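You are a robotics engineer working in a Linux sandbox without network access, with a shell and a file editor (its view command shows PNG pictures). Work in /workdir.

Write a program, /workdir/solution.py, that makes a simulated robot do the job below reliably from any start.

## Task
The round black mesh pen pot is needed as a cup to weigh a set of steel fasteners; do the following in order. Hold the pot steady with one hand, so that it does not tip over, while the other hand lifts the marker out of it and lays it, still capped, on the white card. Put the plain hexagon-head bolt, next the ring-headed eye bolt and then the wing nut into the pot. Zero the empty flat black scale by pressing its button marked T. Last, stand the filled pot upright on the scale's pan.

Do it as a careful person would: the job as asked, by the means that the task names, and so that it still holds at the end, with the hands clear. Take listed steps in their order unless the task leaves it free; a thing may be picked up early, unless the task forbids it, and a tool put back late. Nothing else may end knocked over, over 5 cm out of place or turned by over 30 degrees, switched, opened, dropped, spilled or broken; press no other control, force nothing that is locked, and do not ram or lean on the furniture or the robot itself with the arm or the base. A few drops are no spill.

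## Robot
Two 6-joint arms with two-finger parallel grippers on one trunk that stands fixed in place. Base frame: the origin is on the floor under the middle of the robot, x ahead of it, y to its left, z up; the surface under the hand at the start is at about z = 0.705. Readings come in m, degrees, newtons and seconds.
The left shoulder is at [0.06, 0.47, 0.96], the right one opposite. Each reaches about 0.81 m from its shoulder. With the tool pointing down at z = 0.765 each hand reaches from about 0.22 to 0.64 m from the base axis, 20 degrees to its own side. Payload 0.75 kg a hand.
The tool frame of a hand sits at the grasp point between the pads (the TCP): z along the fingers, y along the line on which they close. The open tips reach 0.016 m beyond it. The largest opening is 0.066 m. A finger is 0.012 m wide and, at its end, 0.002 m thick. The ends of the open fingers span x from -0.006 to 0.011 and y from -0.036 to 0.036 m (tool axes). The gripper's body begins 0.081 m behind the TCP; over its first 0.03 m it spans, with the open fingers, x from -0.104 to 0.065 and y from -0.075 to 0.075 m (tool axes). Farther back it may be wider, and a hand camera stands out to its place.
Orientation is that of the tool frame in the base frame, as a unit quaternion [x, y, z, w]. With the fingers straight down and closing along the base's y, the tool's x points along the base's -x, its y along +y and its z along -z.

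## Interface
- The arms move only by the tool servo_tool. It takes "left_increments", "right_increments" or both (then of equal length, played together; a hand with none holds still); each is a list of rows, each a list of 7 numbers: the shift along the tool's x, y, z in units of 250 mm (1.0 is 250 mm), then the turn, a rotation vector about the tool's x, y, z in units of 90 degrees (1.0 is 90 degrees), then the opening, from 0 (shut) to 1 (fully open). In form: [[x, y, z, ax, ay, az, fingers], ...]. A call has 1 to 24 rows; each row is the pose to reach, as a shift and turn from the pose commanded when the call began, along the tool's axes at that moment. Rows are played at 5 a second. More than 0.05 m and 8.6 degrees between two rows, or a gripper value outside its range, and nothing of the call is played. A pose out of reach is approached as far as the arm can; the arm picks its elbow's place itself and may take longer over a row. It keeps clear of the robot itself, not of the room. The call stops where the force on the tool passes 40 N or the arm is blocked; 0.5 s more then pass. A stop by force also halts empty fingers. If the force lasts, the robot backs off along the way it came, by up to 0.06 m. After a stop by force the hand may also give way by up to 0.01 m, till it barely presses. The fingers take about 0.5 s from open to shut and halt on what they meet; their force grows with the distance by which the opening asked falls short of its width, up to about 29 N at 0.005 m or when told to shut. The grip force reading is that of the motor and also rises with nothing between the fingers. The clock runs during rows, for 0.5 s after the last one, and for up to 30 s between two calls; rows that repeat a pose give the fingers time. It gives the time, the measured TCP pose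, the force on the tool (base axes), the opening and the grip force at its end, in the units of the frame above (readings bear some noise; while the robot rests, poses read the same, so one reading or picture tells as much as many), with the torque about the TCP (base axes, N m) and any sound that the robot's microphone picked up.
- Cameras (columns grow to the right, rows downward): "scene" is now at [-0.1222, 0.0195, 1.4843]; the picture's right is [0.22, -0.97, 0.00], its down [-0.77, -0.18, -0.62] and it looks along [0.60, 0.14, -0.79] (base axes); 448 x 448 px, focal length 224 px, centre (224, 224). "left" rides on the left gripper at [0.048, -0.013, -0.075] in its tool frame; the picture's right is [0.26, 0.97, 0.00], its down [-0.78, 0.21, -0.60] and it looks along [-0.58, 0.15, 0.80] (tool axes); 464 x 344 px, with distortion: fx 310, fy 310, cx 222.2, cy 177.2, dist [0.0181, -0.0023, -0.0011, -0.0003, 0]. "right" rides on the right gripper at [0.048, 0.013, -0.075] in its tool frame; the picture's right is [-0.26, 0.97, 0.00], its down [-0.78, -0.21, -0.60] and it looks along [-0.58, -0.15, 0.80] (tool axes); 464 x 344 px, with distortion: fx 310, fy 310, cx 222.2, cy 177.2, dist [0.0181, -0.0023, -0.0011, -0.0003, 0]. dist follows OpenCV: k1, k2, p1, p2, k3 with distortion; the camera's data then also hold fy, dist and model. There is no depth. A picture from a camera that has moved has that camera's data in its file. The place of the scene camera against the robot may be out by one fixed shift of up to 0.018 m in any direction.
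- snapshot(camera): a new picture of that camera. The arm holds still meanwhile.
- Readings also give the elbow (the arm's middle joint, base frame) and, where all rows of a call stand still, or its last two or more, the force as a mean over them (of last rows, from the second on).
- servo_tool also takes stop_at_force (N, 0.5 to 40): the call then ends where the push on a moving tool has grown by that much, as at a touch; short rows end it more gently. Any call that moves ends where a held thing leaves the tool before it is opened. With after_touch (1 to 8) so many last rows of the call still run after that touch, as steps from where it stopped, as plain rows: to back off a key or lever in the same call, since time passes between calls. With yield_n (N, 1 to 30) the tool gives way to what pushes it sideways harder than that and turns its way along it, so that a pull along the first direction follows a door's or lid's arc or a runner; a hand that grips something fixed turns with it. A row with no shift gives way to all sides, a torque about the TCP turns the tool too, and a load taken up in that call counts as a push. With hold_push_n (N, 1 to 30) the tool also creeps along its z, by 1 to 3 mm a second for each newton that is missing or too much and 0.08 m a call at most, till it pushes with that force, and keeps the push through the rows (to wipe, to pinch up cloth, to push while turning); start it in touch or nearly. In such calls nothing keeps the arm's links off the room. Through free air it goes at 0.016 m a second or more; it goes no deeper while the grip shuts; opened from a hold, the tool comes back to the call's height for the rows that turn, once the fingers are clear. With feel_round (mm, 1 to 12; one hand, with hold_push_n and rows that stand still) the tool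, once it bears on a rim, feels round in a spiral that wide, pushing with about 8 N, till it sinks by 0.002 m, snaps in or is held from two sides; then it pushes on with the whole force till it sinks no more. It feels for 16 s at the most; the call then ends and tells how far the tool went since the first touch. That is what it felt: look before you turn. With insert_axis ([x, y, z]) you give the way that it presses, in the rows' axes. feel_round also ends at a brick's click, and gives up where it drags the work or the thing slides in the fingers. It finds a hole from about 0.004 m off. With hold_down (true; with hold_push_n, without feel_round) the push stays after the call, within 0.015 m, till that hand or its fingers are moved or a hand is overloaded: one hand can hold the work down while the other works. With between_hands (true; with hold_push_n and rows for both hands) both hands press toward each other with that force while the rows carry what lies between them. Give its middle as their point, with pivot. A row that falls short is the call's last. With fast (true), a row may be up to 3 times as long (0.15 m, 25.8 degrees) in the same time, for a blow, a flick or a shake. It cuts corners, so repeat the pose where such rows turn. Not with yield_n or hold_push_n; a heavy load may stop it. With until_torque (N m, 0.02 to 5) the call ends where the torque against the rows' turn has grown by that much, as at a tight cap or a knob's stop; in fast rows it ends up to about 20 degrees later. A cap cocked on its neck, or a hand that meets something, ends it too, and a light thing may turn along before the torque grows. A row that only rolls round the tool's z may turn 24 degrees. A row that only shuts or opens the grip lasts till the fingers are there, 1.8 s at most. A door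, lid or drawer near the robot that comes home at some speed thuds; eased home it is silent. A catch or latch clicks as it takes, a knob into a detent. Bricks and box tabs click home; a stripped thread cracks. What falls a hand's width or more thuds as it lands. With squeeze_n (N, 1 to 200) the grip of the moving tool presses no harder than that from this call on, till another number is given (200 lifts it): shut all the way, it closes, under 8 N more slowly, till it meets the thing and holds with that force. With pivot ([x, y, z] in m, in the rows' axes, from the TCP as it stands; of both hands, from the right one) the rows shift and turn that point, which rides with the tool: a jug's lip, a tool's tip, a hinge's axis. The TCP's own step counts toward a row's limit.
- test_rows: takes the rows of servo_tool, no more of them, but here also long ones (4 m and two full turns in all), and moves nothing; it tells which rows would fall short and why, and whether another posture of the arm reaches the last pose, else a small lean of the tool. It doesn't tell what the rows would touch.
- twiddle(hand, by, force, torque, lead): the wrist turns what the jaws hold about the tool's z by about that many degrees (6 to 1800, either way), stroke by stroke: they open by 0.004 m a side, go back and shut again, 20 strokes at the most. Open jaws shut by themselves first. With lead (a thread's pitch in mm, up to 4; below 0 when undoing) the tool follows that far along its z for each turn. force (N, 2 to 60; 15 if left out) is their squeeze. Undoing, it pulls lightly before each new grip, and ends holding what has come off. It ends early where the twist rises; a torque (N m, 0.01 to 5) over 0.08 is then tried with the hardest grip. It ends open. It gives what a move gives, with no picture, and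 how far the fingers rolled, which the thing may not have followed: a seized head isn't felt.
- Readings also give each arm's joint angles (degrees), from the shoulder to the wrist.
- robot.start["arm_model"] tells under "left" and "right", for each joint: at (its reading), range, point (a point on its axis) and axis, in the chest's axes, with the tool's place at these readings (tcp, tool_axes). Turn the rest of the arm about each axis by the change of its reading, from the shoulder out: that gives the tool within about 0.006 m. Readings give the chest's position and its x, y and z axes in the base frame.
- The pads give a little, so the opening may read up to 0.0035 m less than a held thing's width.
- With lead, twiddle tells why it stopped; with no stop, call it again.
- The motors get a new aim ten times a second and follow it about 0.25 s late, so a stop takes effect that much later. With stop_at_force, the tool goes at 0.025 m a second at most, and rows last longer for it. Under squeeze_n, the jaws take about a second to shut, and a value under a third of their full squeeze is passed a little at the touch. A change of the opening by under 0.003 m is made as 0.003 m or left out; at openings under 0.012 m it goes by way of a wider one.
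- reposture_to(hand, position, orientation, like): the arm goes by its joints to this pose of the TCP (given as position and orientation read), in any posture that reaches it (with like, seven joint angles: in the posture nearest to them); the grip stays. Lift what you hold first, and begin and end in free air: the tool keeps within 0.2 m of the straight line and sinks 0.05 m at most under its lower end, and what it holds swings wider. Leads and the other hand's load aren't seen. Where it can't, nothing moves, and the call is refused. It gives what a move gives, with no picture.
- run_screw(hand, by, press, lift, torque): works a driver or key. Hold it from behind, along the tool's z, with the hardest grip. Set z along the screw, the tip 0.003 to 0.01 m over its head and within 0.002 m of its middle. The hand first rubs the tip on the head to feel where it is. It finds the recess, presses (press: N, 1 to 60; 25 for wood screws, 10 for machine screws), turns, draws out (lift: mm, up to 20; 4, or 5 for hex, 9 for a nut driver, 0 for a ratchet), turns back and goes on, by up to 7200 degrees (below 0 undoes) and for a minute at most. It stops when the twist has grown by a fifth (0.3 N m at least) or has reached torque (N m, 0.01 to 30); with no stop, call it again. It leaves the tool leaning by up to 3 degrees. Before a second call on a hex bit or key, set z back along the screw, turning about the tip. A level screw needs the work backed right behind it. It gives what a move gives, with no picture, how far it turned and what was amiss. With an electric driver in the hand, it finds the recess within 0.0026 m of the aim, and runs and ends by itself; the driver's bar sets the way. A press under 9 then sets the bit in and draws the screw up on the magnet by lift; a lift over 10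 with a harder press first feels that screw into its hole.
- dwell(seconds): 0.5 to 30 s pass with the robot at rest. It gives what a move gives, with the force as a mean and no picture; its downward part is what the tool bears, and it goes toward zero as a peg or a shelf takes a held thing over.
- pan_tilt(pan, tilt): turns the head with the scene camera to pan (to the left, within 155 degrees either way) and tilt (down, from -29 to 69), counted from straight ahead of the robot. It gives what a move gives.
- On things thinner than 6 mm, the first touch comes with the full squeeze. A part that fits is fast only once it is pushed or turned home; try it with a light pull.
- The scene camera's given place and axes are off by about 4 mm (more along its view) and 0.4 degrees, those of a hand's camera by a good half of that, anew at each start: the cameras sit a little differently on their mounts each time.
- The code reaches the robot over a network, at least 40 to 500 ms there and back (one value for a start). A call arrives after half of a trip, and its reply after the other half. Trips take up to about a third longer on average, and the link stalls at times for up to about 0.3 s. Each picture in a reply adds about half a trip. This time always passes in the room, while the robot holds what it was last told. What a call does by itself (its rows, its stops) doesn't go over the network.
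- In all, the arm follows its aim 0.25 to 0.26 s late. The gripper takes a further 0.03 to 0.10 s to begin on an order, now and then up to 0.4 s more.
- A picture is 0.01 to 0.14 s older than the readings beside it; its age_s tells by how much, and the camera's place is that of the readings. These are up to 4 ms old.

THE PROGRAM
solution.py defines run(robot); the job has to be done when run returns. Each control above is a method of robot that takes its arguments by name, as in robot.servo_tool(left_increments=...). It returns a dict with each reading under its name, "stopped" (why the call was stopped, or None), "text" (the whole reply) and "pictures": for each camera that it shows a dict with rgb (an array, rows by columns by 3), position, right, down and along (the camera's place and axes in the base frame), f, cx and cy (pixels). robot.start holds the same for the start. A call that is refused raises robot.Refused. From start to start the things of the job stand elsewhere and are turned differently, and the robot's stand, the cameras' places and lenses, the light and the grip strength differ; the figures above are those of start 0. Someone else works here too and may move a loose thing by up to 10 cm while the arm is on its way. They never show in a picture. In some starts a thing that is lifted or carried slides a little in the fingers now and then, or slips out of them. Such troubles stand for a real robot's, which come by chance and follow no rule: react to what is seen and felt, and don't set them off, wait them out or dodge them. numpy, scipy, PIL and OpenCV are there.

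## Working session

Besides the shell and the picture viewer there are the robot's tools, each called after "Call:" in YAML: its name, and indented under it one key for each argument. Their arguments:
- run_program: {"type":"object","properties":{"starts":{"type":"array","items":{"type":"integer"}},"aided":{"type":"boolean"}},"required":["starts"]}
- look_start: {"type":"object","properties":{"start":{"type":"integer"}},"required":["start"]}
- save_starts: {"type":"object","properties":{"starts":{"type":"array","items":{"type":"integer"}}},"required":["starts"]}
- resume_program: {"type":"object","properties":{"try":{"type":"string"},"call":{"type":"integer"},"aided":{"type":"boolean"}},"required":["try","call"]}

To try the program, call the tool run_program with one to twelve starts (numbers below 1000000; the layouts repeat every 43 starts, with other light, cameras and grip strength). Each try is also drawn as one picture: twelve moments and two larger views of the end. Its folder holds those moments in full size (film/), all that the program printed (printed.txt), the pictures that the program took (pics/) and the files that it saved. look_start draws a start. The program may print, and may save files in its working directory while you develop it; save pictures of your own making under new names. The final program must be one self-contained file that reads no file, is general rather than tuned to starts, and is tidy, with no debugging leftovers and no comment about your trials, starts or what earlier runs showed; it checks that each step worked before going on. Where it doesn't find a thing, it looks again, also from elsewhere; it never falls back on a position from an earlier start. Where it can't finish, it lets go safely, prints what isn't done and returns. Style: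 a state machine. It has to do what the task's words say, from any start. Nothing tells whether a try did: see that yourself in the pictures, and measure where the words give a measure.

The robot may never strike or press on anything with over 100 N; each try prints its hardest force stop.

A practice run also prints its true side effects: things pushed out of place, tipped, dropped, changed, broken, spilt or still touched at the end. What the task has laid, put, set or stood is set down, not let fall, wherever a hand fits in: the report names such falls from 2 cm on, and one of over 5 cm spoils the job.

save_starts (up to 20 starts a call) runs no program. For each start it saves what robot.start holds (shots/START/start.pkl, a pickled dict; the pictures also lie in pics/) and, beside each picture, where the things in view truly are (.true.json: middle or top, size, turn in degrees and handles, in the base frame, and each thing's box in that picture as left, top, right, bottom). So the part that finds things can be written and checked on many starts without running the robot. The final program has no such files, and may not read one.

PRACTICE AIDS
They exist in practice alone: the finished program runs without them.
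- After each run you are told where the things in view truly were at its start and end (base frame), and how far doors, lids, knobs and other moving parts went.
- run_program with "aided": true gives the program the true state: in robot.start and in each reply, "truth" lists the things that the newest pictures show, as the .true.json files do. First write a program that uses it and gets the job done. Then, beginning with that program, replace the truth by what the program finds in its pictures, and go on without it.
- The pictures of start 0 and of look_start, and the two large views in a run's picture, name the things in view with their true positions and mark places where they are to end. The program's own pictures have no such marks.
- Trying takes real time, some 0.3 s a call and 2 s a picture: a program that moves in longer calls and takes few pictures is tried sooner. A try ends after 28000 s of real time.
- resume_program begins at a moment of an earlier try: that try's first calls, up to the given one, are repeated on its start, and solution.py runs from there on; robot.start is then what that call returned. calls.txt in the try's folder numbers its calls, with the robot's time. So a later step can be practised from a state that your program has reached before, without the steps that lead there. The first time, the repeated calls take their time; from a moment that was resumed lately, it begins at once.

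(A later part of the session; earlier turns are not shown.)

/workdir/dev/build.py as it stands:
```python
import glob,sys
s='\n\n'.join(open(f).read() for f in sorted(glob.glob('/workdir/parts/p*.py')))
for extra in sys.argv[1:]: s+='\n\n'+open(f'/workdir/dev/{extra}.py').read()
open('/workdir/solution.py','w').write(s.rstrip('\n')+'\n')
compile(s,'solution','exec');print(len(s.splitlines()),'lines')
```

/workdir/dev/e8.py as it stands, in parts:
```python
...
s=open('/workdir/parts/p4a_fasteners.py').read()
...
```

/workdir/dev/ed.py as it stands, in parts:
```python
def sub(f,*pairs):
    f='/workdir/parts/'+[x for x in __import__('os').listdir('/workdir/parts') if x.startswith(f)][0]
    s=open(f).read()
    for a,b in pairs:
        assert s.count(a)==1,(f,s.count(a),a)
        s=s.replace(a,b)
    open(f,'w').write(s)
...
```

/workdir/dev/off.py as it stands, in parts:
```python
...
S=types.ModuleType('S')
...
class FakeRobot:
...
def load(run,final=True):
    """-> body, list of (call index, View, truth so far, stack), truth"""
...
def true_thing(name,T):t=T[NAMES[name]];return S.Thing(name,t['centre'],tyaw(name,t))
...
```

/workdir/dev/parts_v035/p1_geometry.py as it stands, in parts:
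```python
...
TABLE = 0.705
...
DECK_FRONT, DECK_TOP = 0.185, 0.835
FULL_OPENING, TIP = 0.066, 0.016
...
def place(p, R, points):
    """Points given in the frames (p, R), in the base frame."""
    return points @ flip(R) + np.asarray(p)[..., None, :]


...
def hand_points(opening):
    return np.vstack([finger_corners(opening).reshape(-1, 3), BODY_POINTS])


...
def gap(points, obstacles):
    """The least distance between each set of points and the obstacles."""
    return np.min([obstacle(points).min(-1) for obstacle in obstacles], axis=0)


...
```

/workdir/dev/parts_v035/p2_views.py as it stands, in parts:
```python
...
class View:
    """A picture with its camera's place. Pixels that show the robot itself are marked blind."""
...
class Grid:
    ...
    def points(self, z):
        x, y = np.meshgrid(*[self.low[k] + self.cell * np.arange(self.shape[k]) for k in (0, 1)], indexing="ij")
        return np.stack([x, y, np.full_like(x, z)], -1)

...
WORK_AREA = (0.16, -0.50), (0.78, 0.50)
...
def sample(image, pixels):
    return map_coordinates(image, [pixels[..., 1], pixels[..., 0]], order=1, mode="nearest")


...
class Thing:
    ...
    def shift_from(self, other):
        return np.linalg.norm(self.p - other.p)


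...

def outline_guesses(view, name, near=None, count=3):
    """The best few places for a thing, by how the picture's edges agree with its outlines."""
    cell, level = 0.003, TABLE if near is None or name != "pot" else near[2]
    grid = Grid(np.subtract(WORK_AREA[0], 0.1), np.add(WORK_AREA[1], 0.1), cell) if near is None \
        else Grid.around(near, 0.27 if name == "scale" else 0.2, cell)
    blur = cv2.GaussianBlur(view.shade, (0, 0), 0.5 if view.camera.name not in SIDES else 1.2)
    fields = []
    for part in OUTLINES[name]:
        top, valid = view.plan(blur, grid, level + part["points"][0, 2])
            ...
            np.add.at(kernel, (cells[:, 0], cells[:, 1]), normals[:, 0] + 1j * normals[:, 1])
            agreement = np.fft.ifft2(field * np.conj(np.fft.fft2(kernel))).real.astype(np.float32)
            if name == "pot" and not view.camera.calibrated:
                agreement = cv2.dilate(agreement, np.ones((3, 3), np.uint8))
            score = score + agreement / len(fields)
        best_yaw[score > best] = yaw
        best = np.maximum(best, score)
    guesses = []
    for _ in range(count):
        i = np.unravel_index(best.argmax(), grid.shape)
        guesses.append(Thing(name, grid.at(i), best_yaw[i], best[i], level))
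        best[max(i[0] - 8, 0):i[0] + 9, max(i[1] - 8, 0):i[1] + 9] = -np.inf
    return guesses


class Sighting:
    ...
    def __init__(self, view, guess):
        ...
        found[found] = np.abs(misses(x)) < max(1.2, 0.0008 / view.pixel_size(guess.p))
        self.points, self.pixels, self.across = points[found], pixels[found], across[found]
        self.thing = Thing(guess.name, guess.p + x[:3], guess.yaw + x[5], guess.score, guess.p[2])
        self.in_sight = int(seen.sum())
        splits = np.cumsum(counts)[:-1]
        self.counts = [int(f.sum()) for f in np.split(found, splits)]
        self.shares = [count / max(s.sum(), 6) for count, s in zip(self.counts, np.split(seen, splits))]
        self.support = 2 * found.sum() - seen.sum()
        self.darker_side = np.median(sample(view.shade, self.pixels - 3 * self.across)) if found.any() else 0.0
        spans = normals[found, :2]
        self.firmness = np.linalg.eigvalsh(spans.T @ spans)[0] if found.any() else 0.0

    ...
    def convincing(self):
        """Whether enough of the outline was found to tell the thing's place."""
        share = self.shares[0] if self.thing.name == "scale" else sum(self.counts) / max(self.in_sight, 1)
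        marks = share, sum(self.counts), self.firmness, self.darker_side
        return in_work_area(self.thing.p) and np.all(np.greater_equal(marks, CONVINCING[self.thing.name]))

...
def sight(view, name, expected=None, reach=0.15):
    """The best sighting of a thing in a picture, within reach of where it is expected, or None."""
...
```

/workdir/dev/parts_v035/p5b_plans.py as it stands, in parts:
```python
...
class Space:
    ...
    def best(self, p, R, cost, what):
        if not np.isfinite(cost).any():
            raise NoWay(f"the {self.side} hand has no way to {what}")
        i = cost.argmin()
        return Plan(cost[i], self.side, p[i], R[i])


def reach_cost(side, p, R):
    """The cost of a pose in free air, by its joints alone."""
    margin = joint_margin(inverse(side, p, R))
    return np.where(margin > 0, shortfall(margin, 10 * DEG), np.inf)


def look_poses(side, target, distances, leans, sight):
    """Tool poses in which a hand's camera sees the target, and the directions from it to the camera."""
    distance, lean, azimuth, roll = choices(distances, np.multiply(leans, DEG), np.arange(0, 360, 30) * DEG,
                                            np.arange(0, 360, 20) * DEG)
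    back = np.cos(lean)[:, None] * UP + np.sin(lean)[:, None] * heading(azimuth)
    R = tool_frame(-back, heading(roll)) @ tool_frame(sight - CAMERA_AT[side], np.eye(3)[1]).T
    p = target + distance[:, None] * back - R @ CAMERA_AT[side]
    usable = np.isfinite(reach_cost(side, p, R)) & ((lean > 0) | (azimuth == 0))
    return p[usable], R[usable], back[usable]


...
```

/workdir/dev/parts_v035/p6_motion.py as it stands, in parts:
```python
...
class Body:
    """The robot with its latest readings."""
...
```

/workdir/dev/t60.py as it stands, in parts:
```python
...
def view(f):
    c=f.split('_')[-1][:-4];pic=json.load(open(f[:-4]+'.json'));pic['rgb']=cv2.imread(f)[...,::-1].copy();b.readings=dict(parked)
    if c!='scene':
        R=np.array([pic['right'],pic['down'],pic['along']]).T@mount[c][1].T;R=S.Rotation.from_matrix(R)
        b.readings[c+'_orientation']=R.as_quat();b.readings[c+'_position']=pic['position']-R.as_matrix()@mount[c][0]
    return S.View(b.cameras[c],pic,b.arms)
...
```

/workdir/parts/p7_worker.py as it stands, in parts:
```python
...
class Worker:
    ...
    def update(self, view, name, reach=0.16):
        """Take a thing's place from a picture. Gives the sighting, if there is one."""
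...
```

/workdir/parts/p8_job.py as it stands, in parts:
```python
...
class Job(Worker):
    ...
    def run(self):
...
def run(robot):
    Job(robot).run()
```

```bash
cd /workdir; cat parts/p5a_bench.py; cat dev/t60.py; cat dev/ed.py
```

```text
# ---------------------------------------------------------------------------------------------
# What is known of the table
# ---------------------------------------------------------------------------------------------

class Clutter:
    """Other things on the table: all space that stands on it and was never seen against bare table."""

    def __init__(self):
        self.grid = Grid(np.subtract(WORK_AREA[0], 0.05), np.add(WORK_AREA[1], 0.05), 0.01)
        self.cells = np.stack([self.grid.points(TABLE + 0.005 + 0.01 * k) for k in range(12)], 2)
        self.seen, self.bare = np.zeros((2, *self.cells.shape[:3]), int)
        self.field = np.ones(self.seen.shape)

    def carve(self, view):
        smooth = cv2.medianBlur(view.rgb, 5)
        tint = smooth / np.percentile(smooth[~view.blind], 75, axis=0)
        bare = tint.min(2) > np.maximum(0.5, 0.78 * tint.max(2))
        pixels = view.project(self.cells)
        seen = view.clear(pixels)
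        self.seen += seen
        self.bare += seen & (sample(bare.astype(np.float32), pixels) > 0.5)

    def settle(self, known):
        """Work out the distances, leaving out the space in and near the known obstacles."""
        unclear = self.bare < np.where(self.seen > 4, 2, 1)
        unclear[gap(self.cells[:, :, :1, None], known)[..., 0] < 0.02] = False
        unclear[..., 0] = cv2.morphologyEx(unclear[..., 0].astype(np.uint8), cv2.MORPH_OPEN, np.ones((3, 3)))
        solid = cv2.morphologyEx(np.cumprod(unclear, axis=2, dtype=np.uint8), cv2.MORPH_CLOSE, disc(2))
        solid = np.pad(solid, ((1, 1), (1, 1), (0, 6)))
        field = np.where(solid, 0.5 - distance_transform_edt(solid), distance_transform_edt(solid == 0) - 0.5)
        self.field = 0.01 * field[1:-1, 1:-1]

    def __call__(self, points):
        index = np.moveaxis((points - self.cells[0, 0, 0]) / 0.01, -1, 0)
        return map_coordinates(self.field, index, order=1, mode="nearest")


TALLEST = 0.14   # how high the table counts as taken before it has been surveyed
SURE = 0.7       # the score from which a fastener that is all in sight is taken for what it looks like


class Bench:
    """The latest places of the things, the clues to the fasteners, and what has not been seen yet."""

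    def __init__(self):
        self.things = {}       # what stands or lies on the table, by name
        self.marker = None     # the marker while it stands in the pot
        self.clues = []
        self.potted = []
        self.clutter = Clutter()
        self.grid = Grid(*WORK_AREA, 0.02)
        self.unseen = np.ones(self.grid.shape)

    def obstacle(self, name):
        thing = self.things[name]
        if name == "pot":
            return tube(thing.p, -1.0, POT_RADIUS, POT_HEIGHT)
        half = {"scale": (*SCALE_HALF, SCALE_HEIGHT), "card": (*CARD_HALF, CARD_HEIGHT)}.get(name)
        half = half or np.abs(np.vstack(SHAPES[thing.form])).max(0)
        return box(thing.p, thing.axes, np.negative(half), half)

    def obstacles(self, without=()):
        if not self.things:
            return [lambda points: points[..., 2] - TABLE - TALLEST]
        found = [self.obstacle(name) for name in self.things if name not in ("card", *without)]
        return found + ([self.marker.obstacle()] if self.marker and "marker" not in without else [])

    def hidden(self, view):
        """The pixels in which known things could be taken for a fastener."""
        solids = [self.marker.corners()] if self.marker else []
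        if marker := self.things.get("marker"):
            solids.append(corners_of(marker))
        if pot := self.things.get("pot"):
            solids.append(rod(pot.p, pot.p + POT_HEIGHT * UP, POT_RADIUS + 0.002, 16))
        if scale := self.things.get("scale"):
            corners = np.stack(choices((-1, 1), (-1, 1), (0, 1)), -1) * (*SCALE_HALF, BUTTON_HEIGHT)
            solids.append(place(scale.p, scale.axes, corners))
        if card := self.things.get("card"):
            corners = place(card.p, card.axes, np.stack(choices((-1, 1), (-1, 1), 0), -1) * (*CARD_HALF, 0) * 0.93)
            solids += [rod(corner, corner + CARD_HEIGHT * UP, 0.014) for corner in corners]
        return view.cover(solids, 3)

    def take_in(self, view):
        """Learn what a picture tells of clutter and fasteners. Gives the fasteners that it seems to show."""
        self.clutter.carve(view)
        self.clutter.settle([DECK] + [self.obstacle(name) for name in ("pot", "scale") if name in self.things])
        if view.camera.name not in SIDES:
            return []
        hidden, eye = self.hidden(view), view.pose()[0]
        cells = self.grid.points(TABLE)
        pixels = view.project(cells[..., None, :] + ring(0.03, 0.0, 6)[0])
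        shown = (view.clear(pixels) & (sample(hidden.astype(np.float32), pixels) == 0)).all(-1)
        self.unseen[shown & (unit(eye - cells)[..., 2] > 0.68)] *= 0.1
        found = sorted(Oddness(view, Grid(*WORK_AREA, 0.001), hidden).fasteners(), key=lambda thing: thing.score)
        self.clues += found
        found = [thing for thing in found if thing.score >= SURE and thing.name not in self.potted]
        self.things.update({thing.name: thing for thing in found if thing.whole})
        return found

    def taken(self, clue, name):
        """Whether something other than the named fastener is known to lie in the place of a clue."""
        others = [self.obstacle(other) for other in (*FASTENERS, "marker") if other != name and other in self.things]
        return gap(clue.point(0, 0, 0.005)[None], others + [self.clutter]) < 0.004

    def on_card(self, clue):
        return "card" in self.things and self.obstacle("card")(clue.p) < 0.005

    def clue(self, name, visited, least, centre, radius):
        """The likeliest place of a fastener by what has been seen, if it ranks high enough; it is given once."""
        def rank(clue):
            looks = sum(level_distance(clue.p, place) < 0.03 for place in visited)
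            if looks > 2 * (clue.name == name) or self.taken(clue, name):
                return 0.0
            return (clue.score + 0.2 * (clue.name == name) - 0.3 * self.on_card(clue)
                    - 0.05 * level_distance(clue.p, centre) / radius)

        ranking = [clue for clue in self.clues if rank(clue) >= least]
        clue = self.things.get(name) or max(ranking, key=rank, default=None)
        if clue:
            self.forget(clue, name)
        return clue

    def agreed_place(self, glimpses):
        """Where a fastener that is never all in sight lies, if three or more glimpses of it agree."""
        glimpses = [clue for clue in glimpses if not self.taken(clue, clue.name) and not self.on_card(clue)]
        groups = [[other for other in glimpses if other.shift_from(glimpse) < 0.01] for glimpse in glimpses]
        group = max(groups, key=len, default=[])
        return max(group, key=lambda glimpse: glimpse.score) if len(group) >= 3 else None

    def forget(self, thing, name):
        self.things.pop(name, None)
        self.clues = [clue for clue in self.clues if clue.shift_from(thing) > 0.03]

    def doubt(self, centre, radius):
        """The table round this place has to be seen anew."""
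        self.unseen[level_distance(self.grid.points(TABLE), centre) < radius] = 1.0

    def next_to_search(self, centre, radius):
        """The middle of the part of the table that is likeliest to show something new."""
        cells = self.grid.points(TABLE)
        near = np.exp(-(level_distance(cells, centre) / radius) ** 2 / 2)
        free = np.where(self.clutter(cells + 0.005 * UP) > 0, 1.0, 0.2)
        usable = (shoulder_distances(cells).min(0) < 0.76) & (cells[..., 0] > DECK_FRONT + 0.02)
        weights = gaussian_filter(self.unseen * near * free * usable, 2.0)
        best = np.unravel_index(weights.argmax(), weights.shape)
        self.unseen[np.linalg.norm(cells - cells[best], axis=-1) < 0.07] *= 0.4
        return cells[best]

    def places_for_pot(self, count=4):
        """Free places on the table, well apart from each other, that both hands reach best."""
        cells = self.grid.points(TABLE).reshape(-1, 3)
        small = [self.obstacle(name) for name in self.things if name in FASTENERS]
        large = [self.obstacle(name) for name in self.things if name not in ("pot", *FASTENERS)] + [self.clutter]
        room = gap(cells[:, None] + 0.005 * UP, large) - POT_RADIUS
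        cost = np.where((room > 0.02) & (cells[:, 0] > DECK_FRONT + 0.11), shortfall(room, 0.06), np.inf)
        cost += 12 * shoulder_distances(cells).max(0) + 3 * np.linalg.norm(cells - self.things["pot"].p, axis=-1)
        if small:
            room = gap(cells[:, None], small) - POT_RADIUS
            cost += np.where(room > 0.03, 6 * shortfall(room, 0.12), np.inf)
        places = []
        while len(places) < count and np.isfinite(cost).any():
            places.append(cells[cost.argmin()])
            cost[np.linalg.norm(cells - places[-1], axis=-1) < 0.05] = np.inf
        return places
"""survey of an unlogged run (mounts and parked poses from a logged run of the same layout)"""
from off import *
import pics
run,logged=sys.argv[1:3]
L=pickle.load(open(f'/workdir/runs/{logged}/log.pkl','rb'));r=FakeRobot(L[0][2]);r.Refused=KeyError;j=S.Job(r);b=j.body
mount={s:S.View(b.cameras[s],L[0][2]['pictures'][s],b.arms).mount for s in S.SIDES}
for n,k,rr,x in L[1:]:
    b.readings.update(rr)
    if n=='snapshot':break
parked=dict(b.readings)
def view(f):
    c=f.split('_')[-1][:-4];pic=json.load(open(f[:-4]+'.json'));pic['rgb']=cv2.imread(f)[...,::-1].copy();b.readings=dict(parked)
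    if c!='scene':
        R=np.array([pic['right'],pic['down'],pic['along']]).T@mount[c][1].T;R=S.Rotation.from_matrix(R)
        b.readings[c+'_orientation']=R.as_quat();b.readings[c+'_position']=pic['position']-R.as_matrix()@mount[c][0]
    return S.View(b.cameras[c],pic,b.arms)
F=sorted(glob.glob(f'/workdir/runs/{run}/pics/*.png'))[3:];V=[view(f) for f in F[:15]];b.readings=dict(parked)
if __name__=='__main__':
    scene=V[0]
    def show(s):return '%s %s yaw %d shares %s counts %s firm %.0f sup %d conv %d disp %d'%(s.thing.name,s.thing.p[:2],np.degrees(s.thing.yaw),np.round(s.shares,2),s.counts,s.firmness,s.support,s.convincing,s.shows_display)
    for g in S.outline_guesses(scene,'scale',count=5):
        print('guess',g.p,round(np.degrees(g.yaw)),round(g.score,2))
        for h in(0,np.pi):print('   ',show(S.Sighting(scene,S.Thing('scale',g.p,g.yaw+h))))
    j.sightings+=[s for name in S.CONVINCING if (s:=S.sight(scene,name))]
    rough={name:S.outline_guesses(scene,name)[0] for name in('scale','pot')};rough.update({s.thing.name:s.thing for s in j.sightings})
    for v in V[1:]:j.note_sightings(v,rough)
    things,kept=S.calibrate(b.cameras,j.sightings,{s:S.FingerMarks([v for v in V if v.camera.name==s]) for s in S.SIDES})
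    for s in j.sightings:
        if s.thing.name=='scale':print(V.index(s.view),show(s),s in kept)
    print({n:t.p for n,t in things.items()},len(kept))
    ims=[]
    for v in V[:8]:
        im=((v.rgb/255.)**.7*255).astype(np.uint8)[...,::-1].copy()
        for s in j.sightings:
            if s.view is v:
                for u in s.pixels:cv2.circle(im,tuple(np.round(u).astype(int)),1,(0,0,255),-1)
        if im.shape[0]!=344:im=cv2.resize(im[130:302,0:232],None,fx=2,fy=2,interpolation=cv2.INTER_CUBIC)
        ims.append(im)
    pics.sheet(ims,4,.9)
def sub(f,*pairs):
    f='/workdir/parts/'+[x for x in __import__('os').listdir('/workdir/parts') if x.startswith(f)][0]
    s=open(f).read()
    for a,b in pairs:
        assert s.count(a)==1,(f,s.count(a),a)
        s=s.replace(a,b)
    open(f,'w').write(s)
def cut(f,start,end,new):
    """replace from start up to (not including) end"""
    f='/workdir/parts/'+[x for x in __import__('os').listdir('/workdir/parts') if x.startswith(f)][0]
    s=open(f).read();assert s.count(start)==1,(start,s.count(start));a=s.index(start);b=s.index(end,a+1) if end else len(s)
    open(f,'w').write(s[:a]+new+s[b:])
```

```bash
cd /workdir; cat parts/p1_geometry.py
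```

```text
"""Weigh three steel fasteners in a mesh pen pot, with two soft arms and their cameras.

The program is a state machine (see Job). It first calibrates each arm and its camera against the
things on the table, then looks again before every grip and checks every step by sight or by feel.
Lengths are in metres, angles in radians, places in the base frame.
"""
import itertools
from collections import Counter, namedtuple
from contextlib import suppress
from enum import Enum

import cv2
import numpy as np
from scipy.ndimage import distance_transform_edt, gaussian_filter, map_coordinates
from scipy.optimize import least_squares
from scipy.signal import fftconvolve
from scipy.spatial.transform import Rotation

DEG = np.pi / 180
UP = np.array([0.0, 0.0, 1.0])
SIDES = ("left", "right")

# ---------------------------------------------------------------------------------------------
# Sizes of the things and of the robot
# ---------------------------------------------------------------------------------------------

TABLE = 0.705
POT_RADIUS, POT_INSIDE, POT_HEIGHT, POT_FLOOR = 0.040, 0.036, 0.098, 0.003
SCALE_HALF, SCALE_HEIGHT = (0.110, 0.085), 0.018   # the scale's x runs from its display to its back
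DISPLAY_AT, DISPLAY_HALF = (-0.086, 0.0), (0.013, 0.031)
BUTTON_AT, BUTTON_HEIGHT = (-0.086, -0.055), 0.021
PAN_AT = (0.018, 0.0)
CARD_HALF, CARD_HEIGHT = (0.0635, 0.038), 0.002
MARKER_LENGTH, MARKER_RADIUS, LABEL_END = 0.136, 0.009, 0.110

SHOULDER = {"left": np.array([0.06, 0.47, 0.96]), "right": np.array([0.06, -0.47, 0.96])}
UPPER_ARM, UPPER_BEND, FOREARM, HAND = 0.30584, 0.19579, 0.3, 0.1997
JOINT_LOW = np.array([-96, -60, 27, -160, 14, -165]) * DEG   # clear of the stops, of the
JOINT_HIGH = np.array([96, 68, 165, 160, 121, 165]) * DEG    # straight elbow and straight wrist
STRETCHED = 48 * DEG   # with the elbow straighter than this, friction alone can read as a hard push
DECK_FRONT, DECK_TOP = 0.185, 0.835
FULL_OPENING, TIP = 0.066, 0.016

# A shut finger, section by section along the tool's z: z, x from, x to, y from, y to.
FINGER = np.array([[0.016, -0.002, 0.0085, 0.000, 0.003],
                   [0.004, -0.006, 0.011, 0.001, 0.008],
                   [-0.008, -0.010, 0.013, 0.002, 0.013],
                   [-0.020, -0.015, 0.0155, 0.003, 0.018],
                   [-0.032, -0.020, 0.018, 0.004, 0.022],
                   [-0.048, -0.027, 0.023, 0.005, 0.027],
                   [-0.060, -0.034, 0.034, 0.005, 0.029],
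                   [-0.079, -0.036, 0.036, 0.005, 0.029]])
FINGER_END = np.array([0.003, 0.0, TIP])
# Edges of a fully open finger that stand out in its own camera's picture: from, to, toward the free side.
FINGER_EDGES = np.array([[(-0.0025, 0.0334, 0.0131), (-0.0131, 0.0362, -0.0164), (-1, -1, 0)],
                         [(0.0062, 0.0331, 0.0160), (0.0004, 0.0331, 0.0160), (0, -1, 0)],
                         [(0.0087, 0.0372, 0.0131), (0.0124, 0.0452, -0.0056), (1, 0, 1)]])
# The gripper's body as boxes in the tool frame: rail, upper mount, camera, wrist.
BODY = np.array([[[-0.040, -0.078, -0.135], [0.040, 0.078, -0.079]],
                 [[-0.106, -0.030, -0.150], [-0.040, 0.030, -0.079]],
                 [[0.030, -0.028, -0.098], [0.066, 0.028, -0.068]],
                 [[-0.045, -0.035, -0.225], [0.035, 0.035, -0.135]]])
LINK_RADIUS = 0.04
CAMERA_AT = {"left": np.array([0.048, -0.013, -0.075]), "right": np.array([0.048, 0.013, -0.075])}


# ---------------------------------------------------------------------------------------------
# Geometry; the functions take single values or whole arrays of candidates
# ---------------------------------------------------------------------------------------------

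def unit(v):
    v = np.asarray(v, float)
    return v / np.maximum(np.linalg.norm(v, axis=-1, keepdims=True), 1e-12)


def dot(a, b):
    return (a * b).sum(-1)


def level_distance(a, b=0.0):
    return np.linalg.norm((a - b)[..., :2], axis=-1)


def heading(angle):
    return np.stack([np.cos(angle), np.sin(angle), np.zeros_like(angle, float)], -1)


def turn(axis, angle):
    """Rotation matrices about the x (0), y (1) or z (2) axis."""
    angle = np.asarray(angle, float)
    i, j = (axis + 1) % 3, (axis + 2) % 3
    R = np.zeros(angle.shape + (3, 3))
    R[..., axis, axis] = 1
    R[..., i, i] = R[..., j, j] = np.cos(angle)
    R[..., j, i] = np.sin(angle)
    R[..., i, j] = -np.sin(angle)
    return R


def spin(vector):
    return Rotation.from_rotvec(vector).as_matrix()


def spin_of(R):
    return Rotation.from_matrix(R).as_rotvec()


def flip(R):
    return np.swapaxes(R, -1, -2)


def apply(R, v):
    return np.einsum("...ij,...j->...i", R, v)


def place(p, R, points):
    """Points given in the frames (p, R), in the base frame."""
    return points @ flip(R) + np.asarray(p)[..., None, :]


def tool_frame(z, y):
    """Tool axes with the fingers along z, closing as nearly along y as that allows."""
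    z = unit(z)
    y = unit(y - z * dot(y, z)[..., None])
    return np.stack([np.cross(y, z), y, z], -1)


def choices(*values):
    """Every combination of the values, as one array for each of them."""
    return [a.ravel() for a in np.meshgrid(*values, indexing="ij")]


def pointing_down(yaw, lean, azimuth):
    """Tool axes with the fingers down, turned by yaw and then leant about a level axis."""
    return spin(lean[:, None] * heading(azimuth)) @ turn(2, yaw) @ np.diag([-1.0, 1.0, -1.0])


def arm_points(side, q):
    """Elbow, wrist, TCP and tool axes at the joint angles q."""
    q = np.moveaxis(np.asarray(q, float), -1, 0)
    waist = turn(2, q[0])
    elbow = SHOULDER[side] + UPPER_ARM * (waist @ turn(1, q[1] + UPPER_BEND))[..., 2]
    forearm = waist @ turn(1, q[1] + q[2])
    wrist = elbow + FOREARM * forearm[..., 2]
    R = forearm @ turn(2, q[3]) @ turn(1, q[4]) @ turn(2, q[5])
    return elbow, wrist, wrist + HAND * R[..., 2], R


def forward(side, q):
    return arm_points(side, q)[2:]


def inverse(side, p, R):
    """Joint angles for a tool pose, with the elbow up; out of reach they stretch toward it."""
    w = p - HAND * R[..., 2] - SHOULDER[side]
    bend = np.arccos(np.clip((dot(w, w) - UPPER_ARM ** 2 - FOREARM ** 2) / (2 * UPPER_ARM * FOREARM), -1, 1))
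    waist = np.arctan2(w[..., 1], w[..., 0])
    upper = (np.arctan2(np.hypot(w[..., 0], w[..., 1]), w[..., 2])
             - np.arctan2(FOREARM * np.sin(bend), UPPER_ARM + FOREARM * np.cos(bend)))
    M = flip(turn(2, waist) @ turn(1, upper + bend)) @ R
    return np.stack([waist, upper - UPPER_BEND, bend + UPPER_BEND, np.arctan2(M[..., 1, 2], M[..., 0, 2]),
                     np.arccos(np.clip(M[..., 2, 2], -1, 1)), np.arctan2(M[..., 2, 1], -M[..., 2, 0])], -1)


def joint_margin(q):
    return np.minimum(q - JOINT_LOW, JOINT_HIGH - q).min(-1)


def shoulder_distances(points):
    return np.array([level_distance(points, SHOULDER[side]) for side in SIDES])


def finger_corners(opening):
    """Corners of both fingers' sections in the tool frame: finger, section, corner, xyz."""
    return np.array([[[(x, sign * (y + opening / 2), s[0]) for x in s[1:3] for y in s[3:5]] for s in FINGER]
                     for sign in (-1, 1)])


def finger_points(opening):
    """Points that cover both fingers closely, in the tool frame."""
    corners = finger_corners(opening)
    corners = np.concatenate([corners, (corners[:, :, :2] + corners[:, :, 2:]) / 2], 2)
    return np.concatenate([corners, (corners[:, 1:] + corners[:, :-1]) / 2], 1).reshape(-1, 3)


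def box_surface(low, high, spacing):
    axes = [np.linspace(a, b, int(np.ceil((b - a) / spacing)) + 1) for a, b in zip(low, high)]
    points = np.stack(choices(*axes), -1)
    return points[(np.isclose(points, low) | np.isclose(points, high)).any(1)]


BODY_POINTS = np.vstack([box_surface(low, high, 0.03) for low, high in BODY])


def hand_points(opening):
    return np.vstack([finger_corners(opening).reshape(-1, 3), BODY_POINTS])


# Obstacles are functions that give the distance from points to their surface.

def box(p, R, low, high):
    middle, half = (np.add(low, high)) / 2, np.subtract(high, low) / 2

    def distance(points):
        d = np.abs((points - p) @ R - middle) - half
        return np.linalg.norm(np.maximum(d, 0), axis=-1) + np.minimum(d.max(-1), 0)
    return distance


def capsule(a, b, radius):
    def distance(points):
        along = np.clip((points - a) @ (b - a) / ((b - a) @ (b - a)), 0, 1)
        return np.linalg.norm(points - a - along[..., None] * (b - a), axis=-1) - radius
    return distance


def tube(foot, inner, outer, height):
    def distance(points):
        r = level_distance(points, foot)
        aside, above = np.maximum(r - outer, inner - r), points[..., 2] - foot[2] - height
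        return np.hypot(np.maximum(aside, 0), np.maximum(above, 0)) + np.minimum(np.maximum(aside, above), 0)
    return distance


def table_top(points):
    return points[..., 2] - TABLE


DECK = box(np.zeros(3), np.eye(3), (-0.3, -0.62, 0.7), (DECK_FRONT, 0.62, DECK_TOP))


def arm_obstacles(side, q, opening):
    elbow, wrist, p, R = arm_points(side, q)
    corners = finger_corners(opening)
    fingers = [corners[:, i:j + 1].reshape(-1, 3) for i, j in ((0, 2), (2, 4), (4, 7))]
    return ([box(p, R, low, high) for low, high in BODY] + [box(p, R, f.min(0), f.max(0)) for f in fingers]
            + [capsule(SHOULDER[side], elbow, LINK_RADIUS), capsule(elbow, wrist, LINK_RADIUS)])


def gap(points, obstacles):
    """The least distance between each set of points and the obstacles."""
    return np.min([obstacle(points).min(-1) for obstacle in obstacles], axis=0)


def arm_gap(side, q, points, obstacles):
    """The least distance between the obstacles and the forearm with the given points of the hand."""
    elbow, wrist, p, R = arm_points(side, q)
    forearm = elbow[..., None, :] + np.linspace(0, 1, 7)[:, None] * (wrist - elbow)[..., None, :]
    return np.minimum(gap(place(p, R, points), obstacles), gap(forearm, obstacles) - LINK_RADIUS)


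def shortfall(value, wanted):
    """A cost that is 0 where the value is as large as wanted and 1 where it is 0."""
    return np.maximum(1 - value / wanted, 0) ** 2
```

```bash
cd /workdir/dev; cp -r ../parts parts_v040; cat > e16.py <<'E'
from ed import *
sub('p2',('''        self.darker_side = np.median(sample(view.shade, self.pixels - 3 * self.across)) if found.any() else 0.0
''','''        self.darker_side = np.median(sample(view.shade, self.pixels - 3 * self.across)) if found.any() else 0.0
        self.against_table = sample(view.shade, self.pixels + 3 * self.across)[:self.counts[0]] > 0.7
'''),
('''        share = self.shares[0] if self.thing.name == "scale" else sum(self.counts) / max(self.in_sight, 1)
''','''        share = sum(self.counts) / max(self.in_sight, 1)
        if self.thing.name == "scale":   # parts of larger dark things look like it, but have no bare table all round
            share = self.shares[0] * self.against_table.sum() / max(self.counts[0], 1)
'''),
('''def outline_guesses(view, name, near=None, count=3):''','''def outline_guesses(view, name, near=None):'''),
('''    for _ in range(count):
        i = np.unravel_index(best.argmax(), grid.shape)''','''    for _ in range(8 if name == "scale" and near is None else 3):
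        i = np.unravel_index(best.argmax(), grid.shape)'''))
sub('p5b',('''def look_poses(side, target, distances, leans, sight):''','''def beside_work_area(points):
    """The space to both sides, which is never surveyed and where tall things may stand."""
    return np.max([WORK_AREA[1][1] + 0.05 - np.abs(points[..., 1]), DECK_FRONT + 0.15 - points[..., 0],
                   points[..., 2] - TABLE - 0.32], axis=0)


def look_poses(side, target, distances, leans, sight):'''),
('''    usable = np.isfinite(reach_cost(side, p, R)) & ((lean > 0) | (azimuth == 0))
''','''    usable = np.isfinite(reach_cost(side, p, R)) & ((lean > 0) | (azimuth == 0))
    usable[usable] = gap(place(p[usable], R[usable], hand_points(FULL_OPENING)), [beside_work_area]) > 0
'''))
E
python3 e16.py; cd ..; python3 dev/build.py harness; cd dev; cat off.py; sed -i "s/S.outline_guesses(scene,'scale',count=5)/S.outline_guesses(scene,'scale')/" t60.py; python3 t60.py 040_start422 028_start336
```

```text
2468 lines
"""offline helpers: load the parts as a module, rebuild Views from logs"""
import glob,pickle,types,sys,numpy as np,cv2,json
np.set_printoptions(precision=3,suppress=True,linewidth=200)
S=types.ModuleType('S')
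import linecache
for f in sorted(glob.glob('/workdir/parts/p*.py')):exec(compile(open(f).read(),f,'exec'),S.__dict__)
class FakeRobot:
    def __init__(s,start):s.start=start
def start_views(n):
    d=pickle.load(open(f'/workdir/shots/{n}/start.pkl','rb'));b=S.Body(FakeRobot(d));T={}
    for c in['scene','left','right']:
        for t in json.load(open(f'/workdir/shots/{n}/pics/000_{c}.true.json'))['things']:T.setdefault(t['name'],t)
    return b,{c:S.View(b.cameras[c],d['pictures'][c],b.arms) for c in b.cameras},T
NAMES={'scale':'parts scale','card':'test card','pot':'pen pot','bolt':'bolt','eye bolt':'eye bolt','wing nut':'wing nut'}
def tyaw(name,t):return np.radians(t['yaw']+(90 if name=='scale' else 0))
def load(run,final=True):
    """-> body, list of (call index, View, truth so far, stack), truth"""
    L=pickle.load(open(f'/workdir/runs/{run}/log.pkl','rb'));b=S.Body(FakeRobot(L[0][2]));T={};out=[]
    E=[l[3]['errors'] for l in L if l[3] and l[3]['errors']]
    for i,(n,k,r,x) in enumerate(L):
        for t in r.get('truth',[]):T[t['name']]=t
        b.readings.update(r)
        if n=='snapshot':
            e=E[-1] if final else x['errors']
            for c,v in b.cameras.items():v.errors,v.calibrated=e[c]
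            v=S.View(b.cameras[k['camera']],r['pictures'][k['camera']],b.arms);v.i=i;v.T=dict(T);v.stack=x['stack'];v.armq={s:(a.q,a.width) for s,a in b.arms.items()};out.append(v)
    return b,out,T
def true_thing(name,T):t=T[NAMES[name]];return S.Thing(name,t['centre'],tyaw(name,t))
DATA=['008_start12']+['009_start%d'%n for n in(1,2,17,24,27,28,37,42)]
def job_at(run,at):
    """a Job rebuilt as it was just before call `at`+1 (clutter from the pictures so far)"""
    L=pickle.load(open(f'/workdir/runs/{run}/log.pkl','rb'));r=FakeRobot(L[0][2]);r.Refused=KeyError;j=S.Job(r);b=j.body;V=[]
    for c,v in b.cameras.items():v.errors,v.calibrated=L[-1][3]['errors'][c]
    for i,(n,k,r,x) in enumerate(L[:at+1]):
        b.readings.update(r)
        if x:
            for s,a in b.arms.items():a.held,a.load=x['arms'][s]
        if n=='snapshot':V.append(S.View(b.cameras[k['camera']],r['pictures'][k['camera']],b.arms))
    x=L[min(at+1,len(L)-1)][3]
    j.things.update({n:S.Thing(n,t[0],t[1],t[2],t[0][2]) for n,t in x['things'].items()});j.bench.marker=x['marker'] and S.Marker(*x['marker'])
    for s,a in b.arms.items():a.held,a.load=x['arms'][s];a.command=a.read_pose();a.order=0 if a.held else a.width
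    for v in V:j.bench.clutter.carve(v)
    j.bench.clutter.settle([S.DECK]+[j.bench.obstacle(n) for n in('pot','scale') if n in j.things]);j.views=V
    return j
guess [ 0.732 -0.024  0.705] 228 0.4
    scale [ 0.73  -0.021] yaw 225 shares [0.62 0.88] counts [28, 35] firm 29 sup 41 conv 0 disp 1
    scale [ 0.709 -0.043] yaw 402 shares [0.69 0.4 ] counts [31, 16] firm 22 sup 9 conv 0 disp 0
guess [0.462 0.42  0.705] 48 0.39
    scale [0.46  0.423] yaw 47 shares [0.69 0.48] counts [31, 19] firm 21 sup 15 conv 0 disp 0
    scale [0.473 0.437] yaw 228 shares [0.93 0.28] counts [42, 11] firm 26 sup 21 conv 0 disp 0
guess [0.612 0.579 0.705] 220 0.39
    scale [0.613 0.577] yaw 219 shares [0.45 0.  ] counts [26, 0] firm 0 sup -46 conv 0 disp 0
    scale [0.617 0.581] yaw 398 shares [0.46 0.4 ] counts [26, 16] firm 11 sup -13 conv 0 disp 0
guess [0.42  0.381 0.705] 48 0.39
    scale [0.42  0.381] yaw 46 shares [0.73 0.42] counts [33, 17] firm 25 sup 15 conv 0 disp 0
    scale [0.407 0.368] yaw 221 shares [0.53 0.6 ] counts [24, 24] firm 19 sup 11 conv 0 disp 0
guess [0.297 0.207 0.705] 228 0.38
    scale [0.297 0.211] yaw 224 shares [1.   0.38] counts [45, 15] firm 26 sup 35 conv 1 disp 0
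    scale [0.296 0.211] yaw 405 shares [1.   0.33] counts [45, 2] firm 20 sup 47 conv 1 disp 0
guess [ 0.555 -0.57   0.705] 228 0.38
    scale [ 0.551 -0.567] yaw 225 shares [0.38 0.85] counts [22, 34] firm 12 sup 14 conv 0 disp 1
    scale [ 0.554 -0.567] yaw 405 shares [0.38 0.02] counts [22, 1] firm 3 sup -52 conv 0 disp 0
guess [0.777 0.474 0.705] 312 0.36
    scale [0.768 0.465] yaw 307 shares [0.22 0.5 ] counts [10, 20] firm 11 sup -25 conv 0 disp 0
    scale [0.783 0.448] yaw 494 shares [0.53 0.38] counts [24, 15] firm 10 sup -7 conv 0 disp 0
guess [0.582 0.549 0.705] 224 0.33
    scale [0.575 0.545] yaw 224 shares [0.55 0.45] counts [24, 18] firm 16 sup 0 conv 0 disp 0
    scale [0.564 0.536] yaw 402 shares [0.51 0.55] counts [23, 22] firm 17 sup 5 conv 0 disp 0
0 scale [0.296 0.211] yaw 405 shares [1.   0.33] counts [45, 2] firm 20 sup 47 conv 1 disp 0 True
3 scale [0.286 0.213] yaw 403 shares [1. 1.] counts [45, 40] firm 36 sup 85 conv 1 disp 1 True
4 scale [0.283 0.204] yaw 402 shares [1.   0.98] counts [45, 39] firm 35 sup 83 conv 1 disp 1 True
6 scale [0.333 0.213] yaw 43 shares [0.83 1.  ] counts [5, 37] firm 14 sup 42 conv 1 disp 1 True
9 scale [0.305 0.208] yaw 403 shares [1.   0.94] counts [7, 34] firm 15 sup 39 conv 1 disp 1 True
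11 scale [0.315 0.206] yaw 43 shares [1. 1.] counts [16, 23] firm 18 sup 39 conv 1 disp 1 True
14 scale [0.33  0.172] yaw 220 shares [1.   0.38] counts [27, 15] firm 13 sup 17 conv 1 disp 0 True
{'scale': array([0.312, 0.212, 0.705]), 'pot': array([0.497, 0.071, 0.705]), 'card': array([ 0.254, -0.018,  0.705])} 21
```

```bash
cd /workdir/dev; cat > t63.py <<'E'
"""rank of the true scale among the scene guesses, in all runs' first scene snapshot (unlogged too); look goals against the fence"""
from off import *
import multiprocessing as mp, os, re
from collections import Counter
L=pickle.load(open('/workdir/runs/028_start336/log.pkl','rb'));r=FakeRobot(L[0][2]);b=S.Body(r)
for n,k,rr,x in L[1:]:
    b.readings.update(rr)
    if n=='snapshot':break
def one(run):
    n=int(run.split('start')[-1])%43
    F=sorted(glob.glob(run+'/pics/*scene.png'))
    if len(F)<2:return
    f=F[1];pic=json.load(open(f[:-4]+'.json'));pic['rgb']=cv2.imread(f)[...,::-1].copy()
    v=S.View(b.cameras['scene'],pic,b.arms)
    T={t['name']:t for c in('scene','left','right') for t in json.load(open(f'/workdir/shots/{n}/pics/000_{c}.true.json'))['things']}
    if 'parts scale' not in T:return
    true=true_thing('scale',T);G=S.outline_guesses(v,'scale');s=S.sight(v,'scale');p=S.sight(v,'pot')
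    rank=min([i for i,g in enumerate(G) if g.shift_from(true)<.04],default=-1)
    return run.split('/')[-1],n,rank,s and round(s.thing.shift_from(true),3),p and 'pen pot' in T and round(float(np.linalg.norm(p.thing.p[:2]-T['pen pot']['centre'][:2])),3)
runs=sorted(sum([glob.glob('/workdir/runs/%s*'%a) for a in('021','024','025','028','030','033','035','039','040')],[]))
with mp.Pool(2) as p:R=[x for x in p.map(one,runs,1) if x]
print(len(R),Counter(x[2] for x in R))
for x in R:
    if x[2]!=0 or x[3] is None or x[3]>.04 or x[4] is None or x[4]>.04:print(x)
E
time python3 t63.py
```

```text
108 Counter({0: 100, 1: 4, 2: 2, 3: 1, 4: 1})
('021_start222', 7, 1, np.float64(0.012), 0.008)
('024_start308', 7, 2, np.float64(0.026), 0.021)
('024_start311', 10, 1, np.float64(0.017), 0.014)
('025_start314', 13, 3, np.float64(0.014), 0.012)
('033_start386', 42, 1, np.float64(0.013), 0.011)
('039_start404', 17, 2, np.float64(0.02), 0.018)
('040_start419', 32, 1, np.float64(0.018), 0.012)
('040_start422', 35, 4, np.float64(0.015), 0.011)
real	3m0.487s
user	4m42.268s
sys	1m9.507s
```

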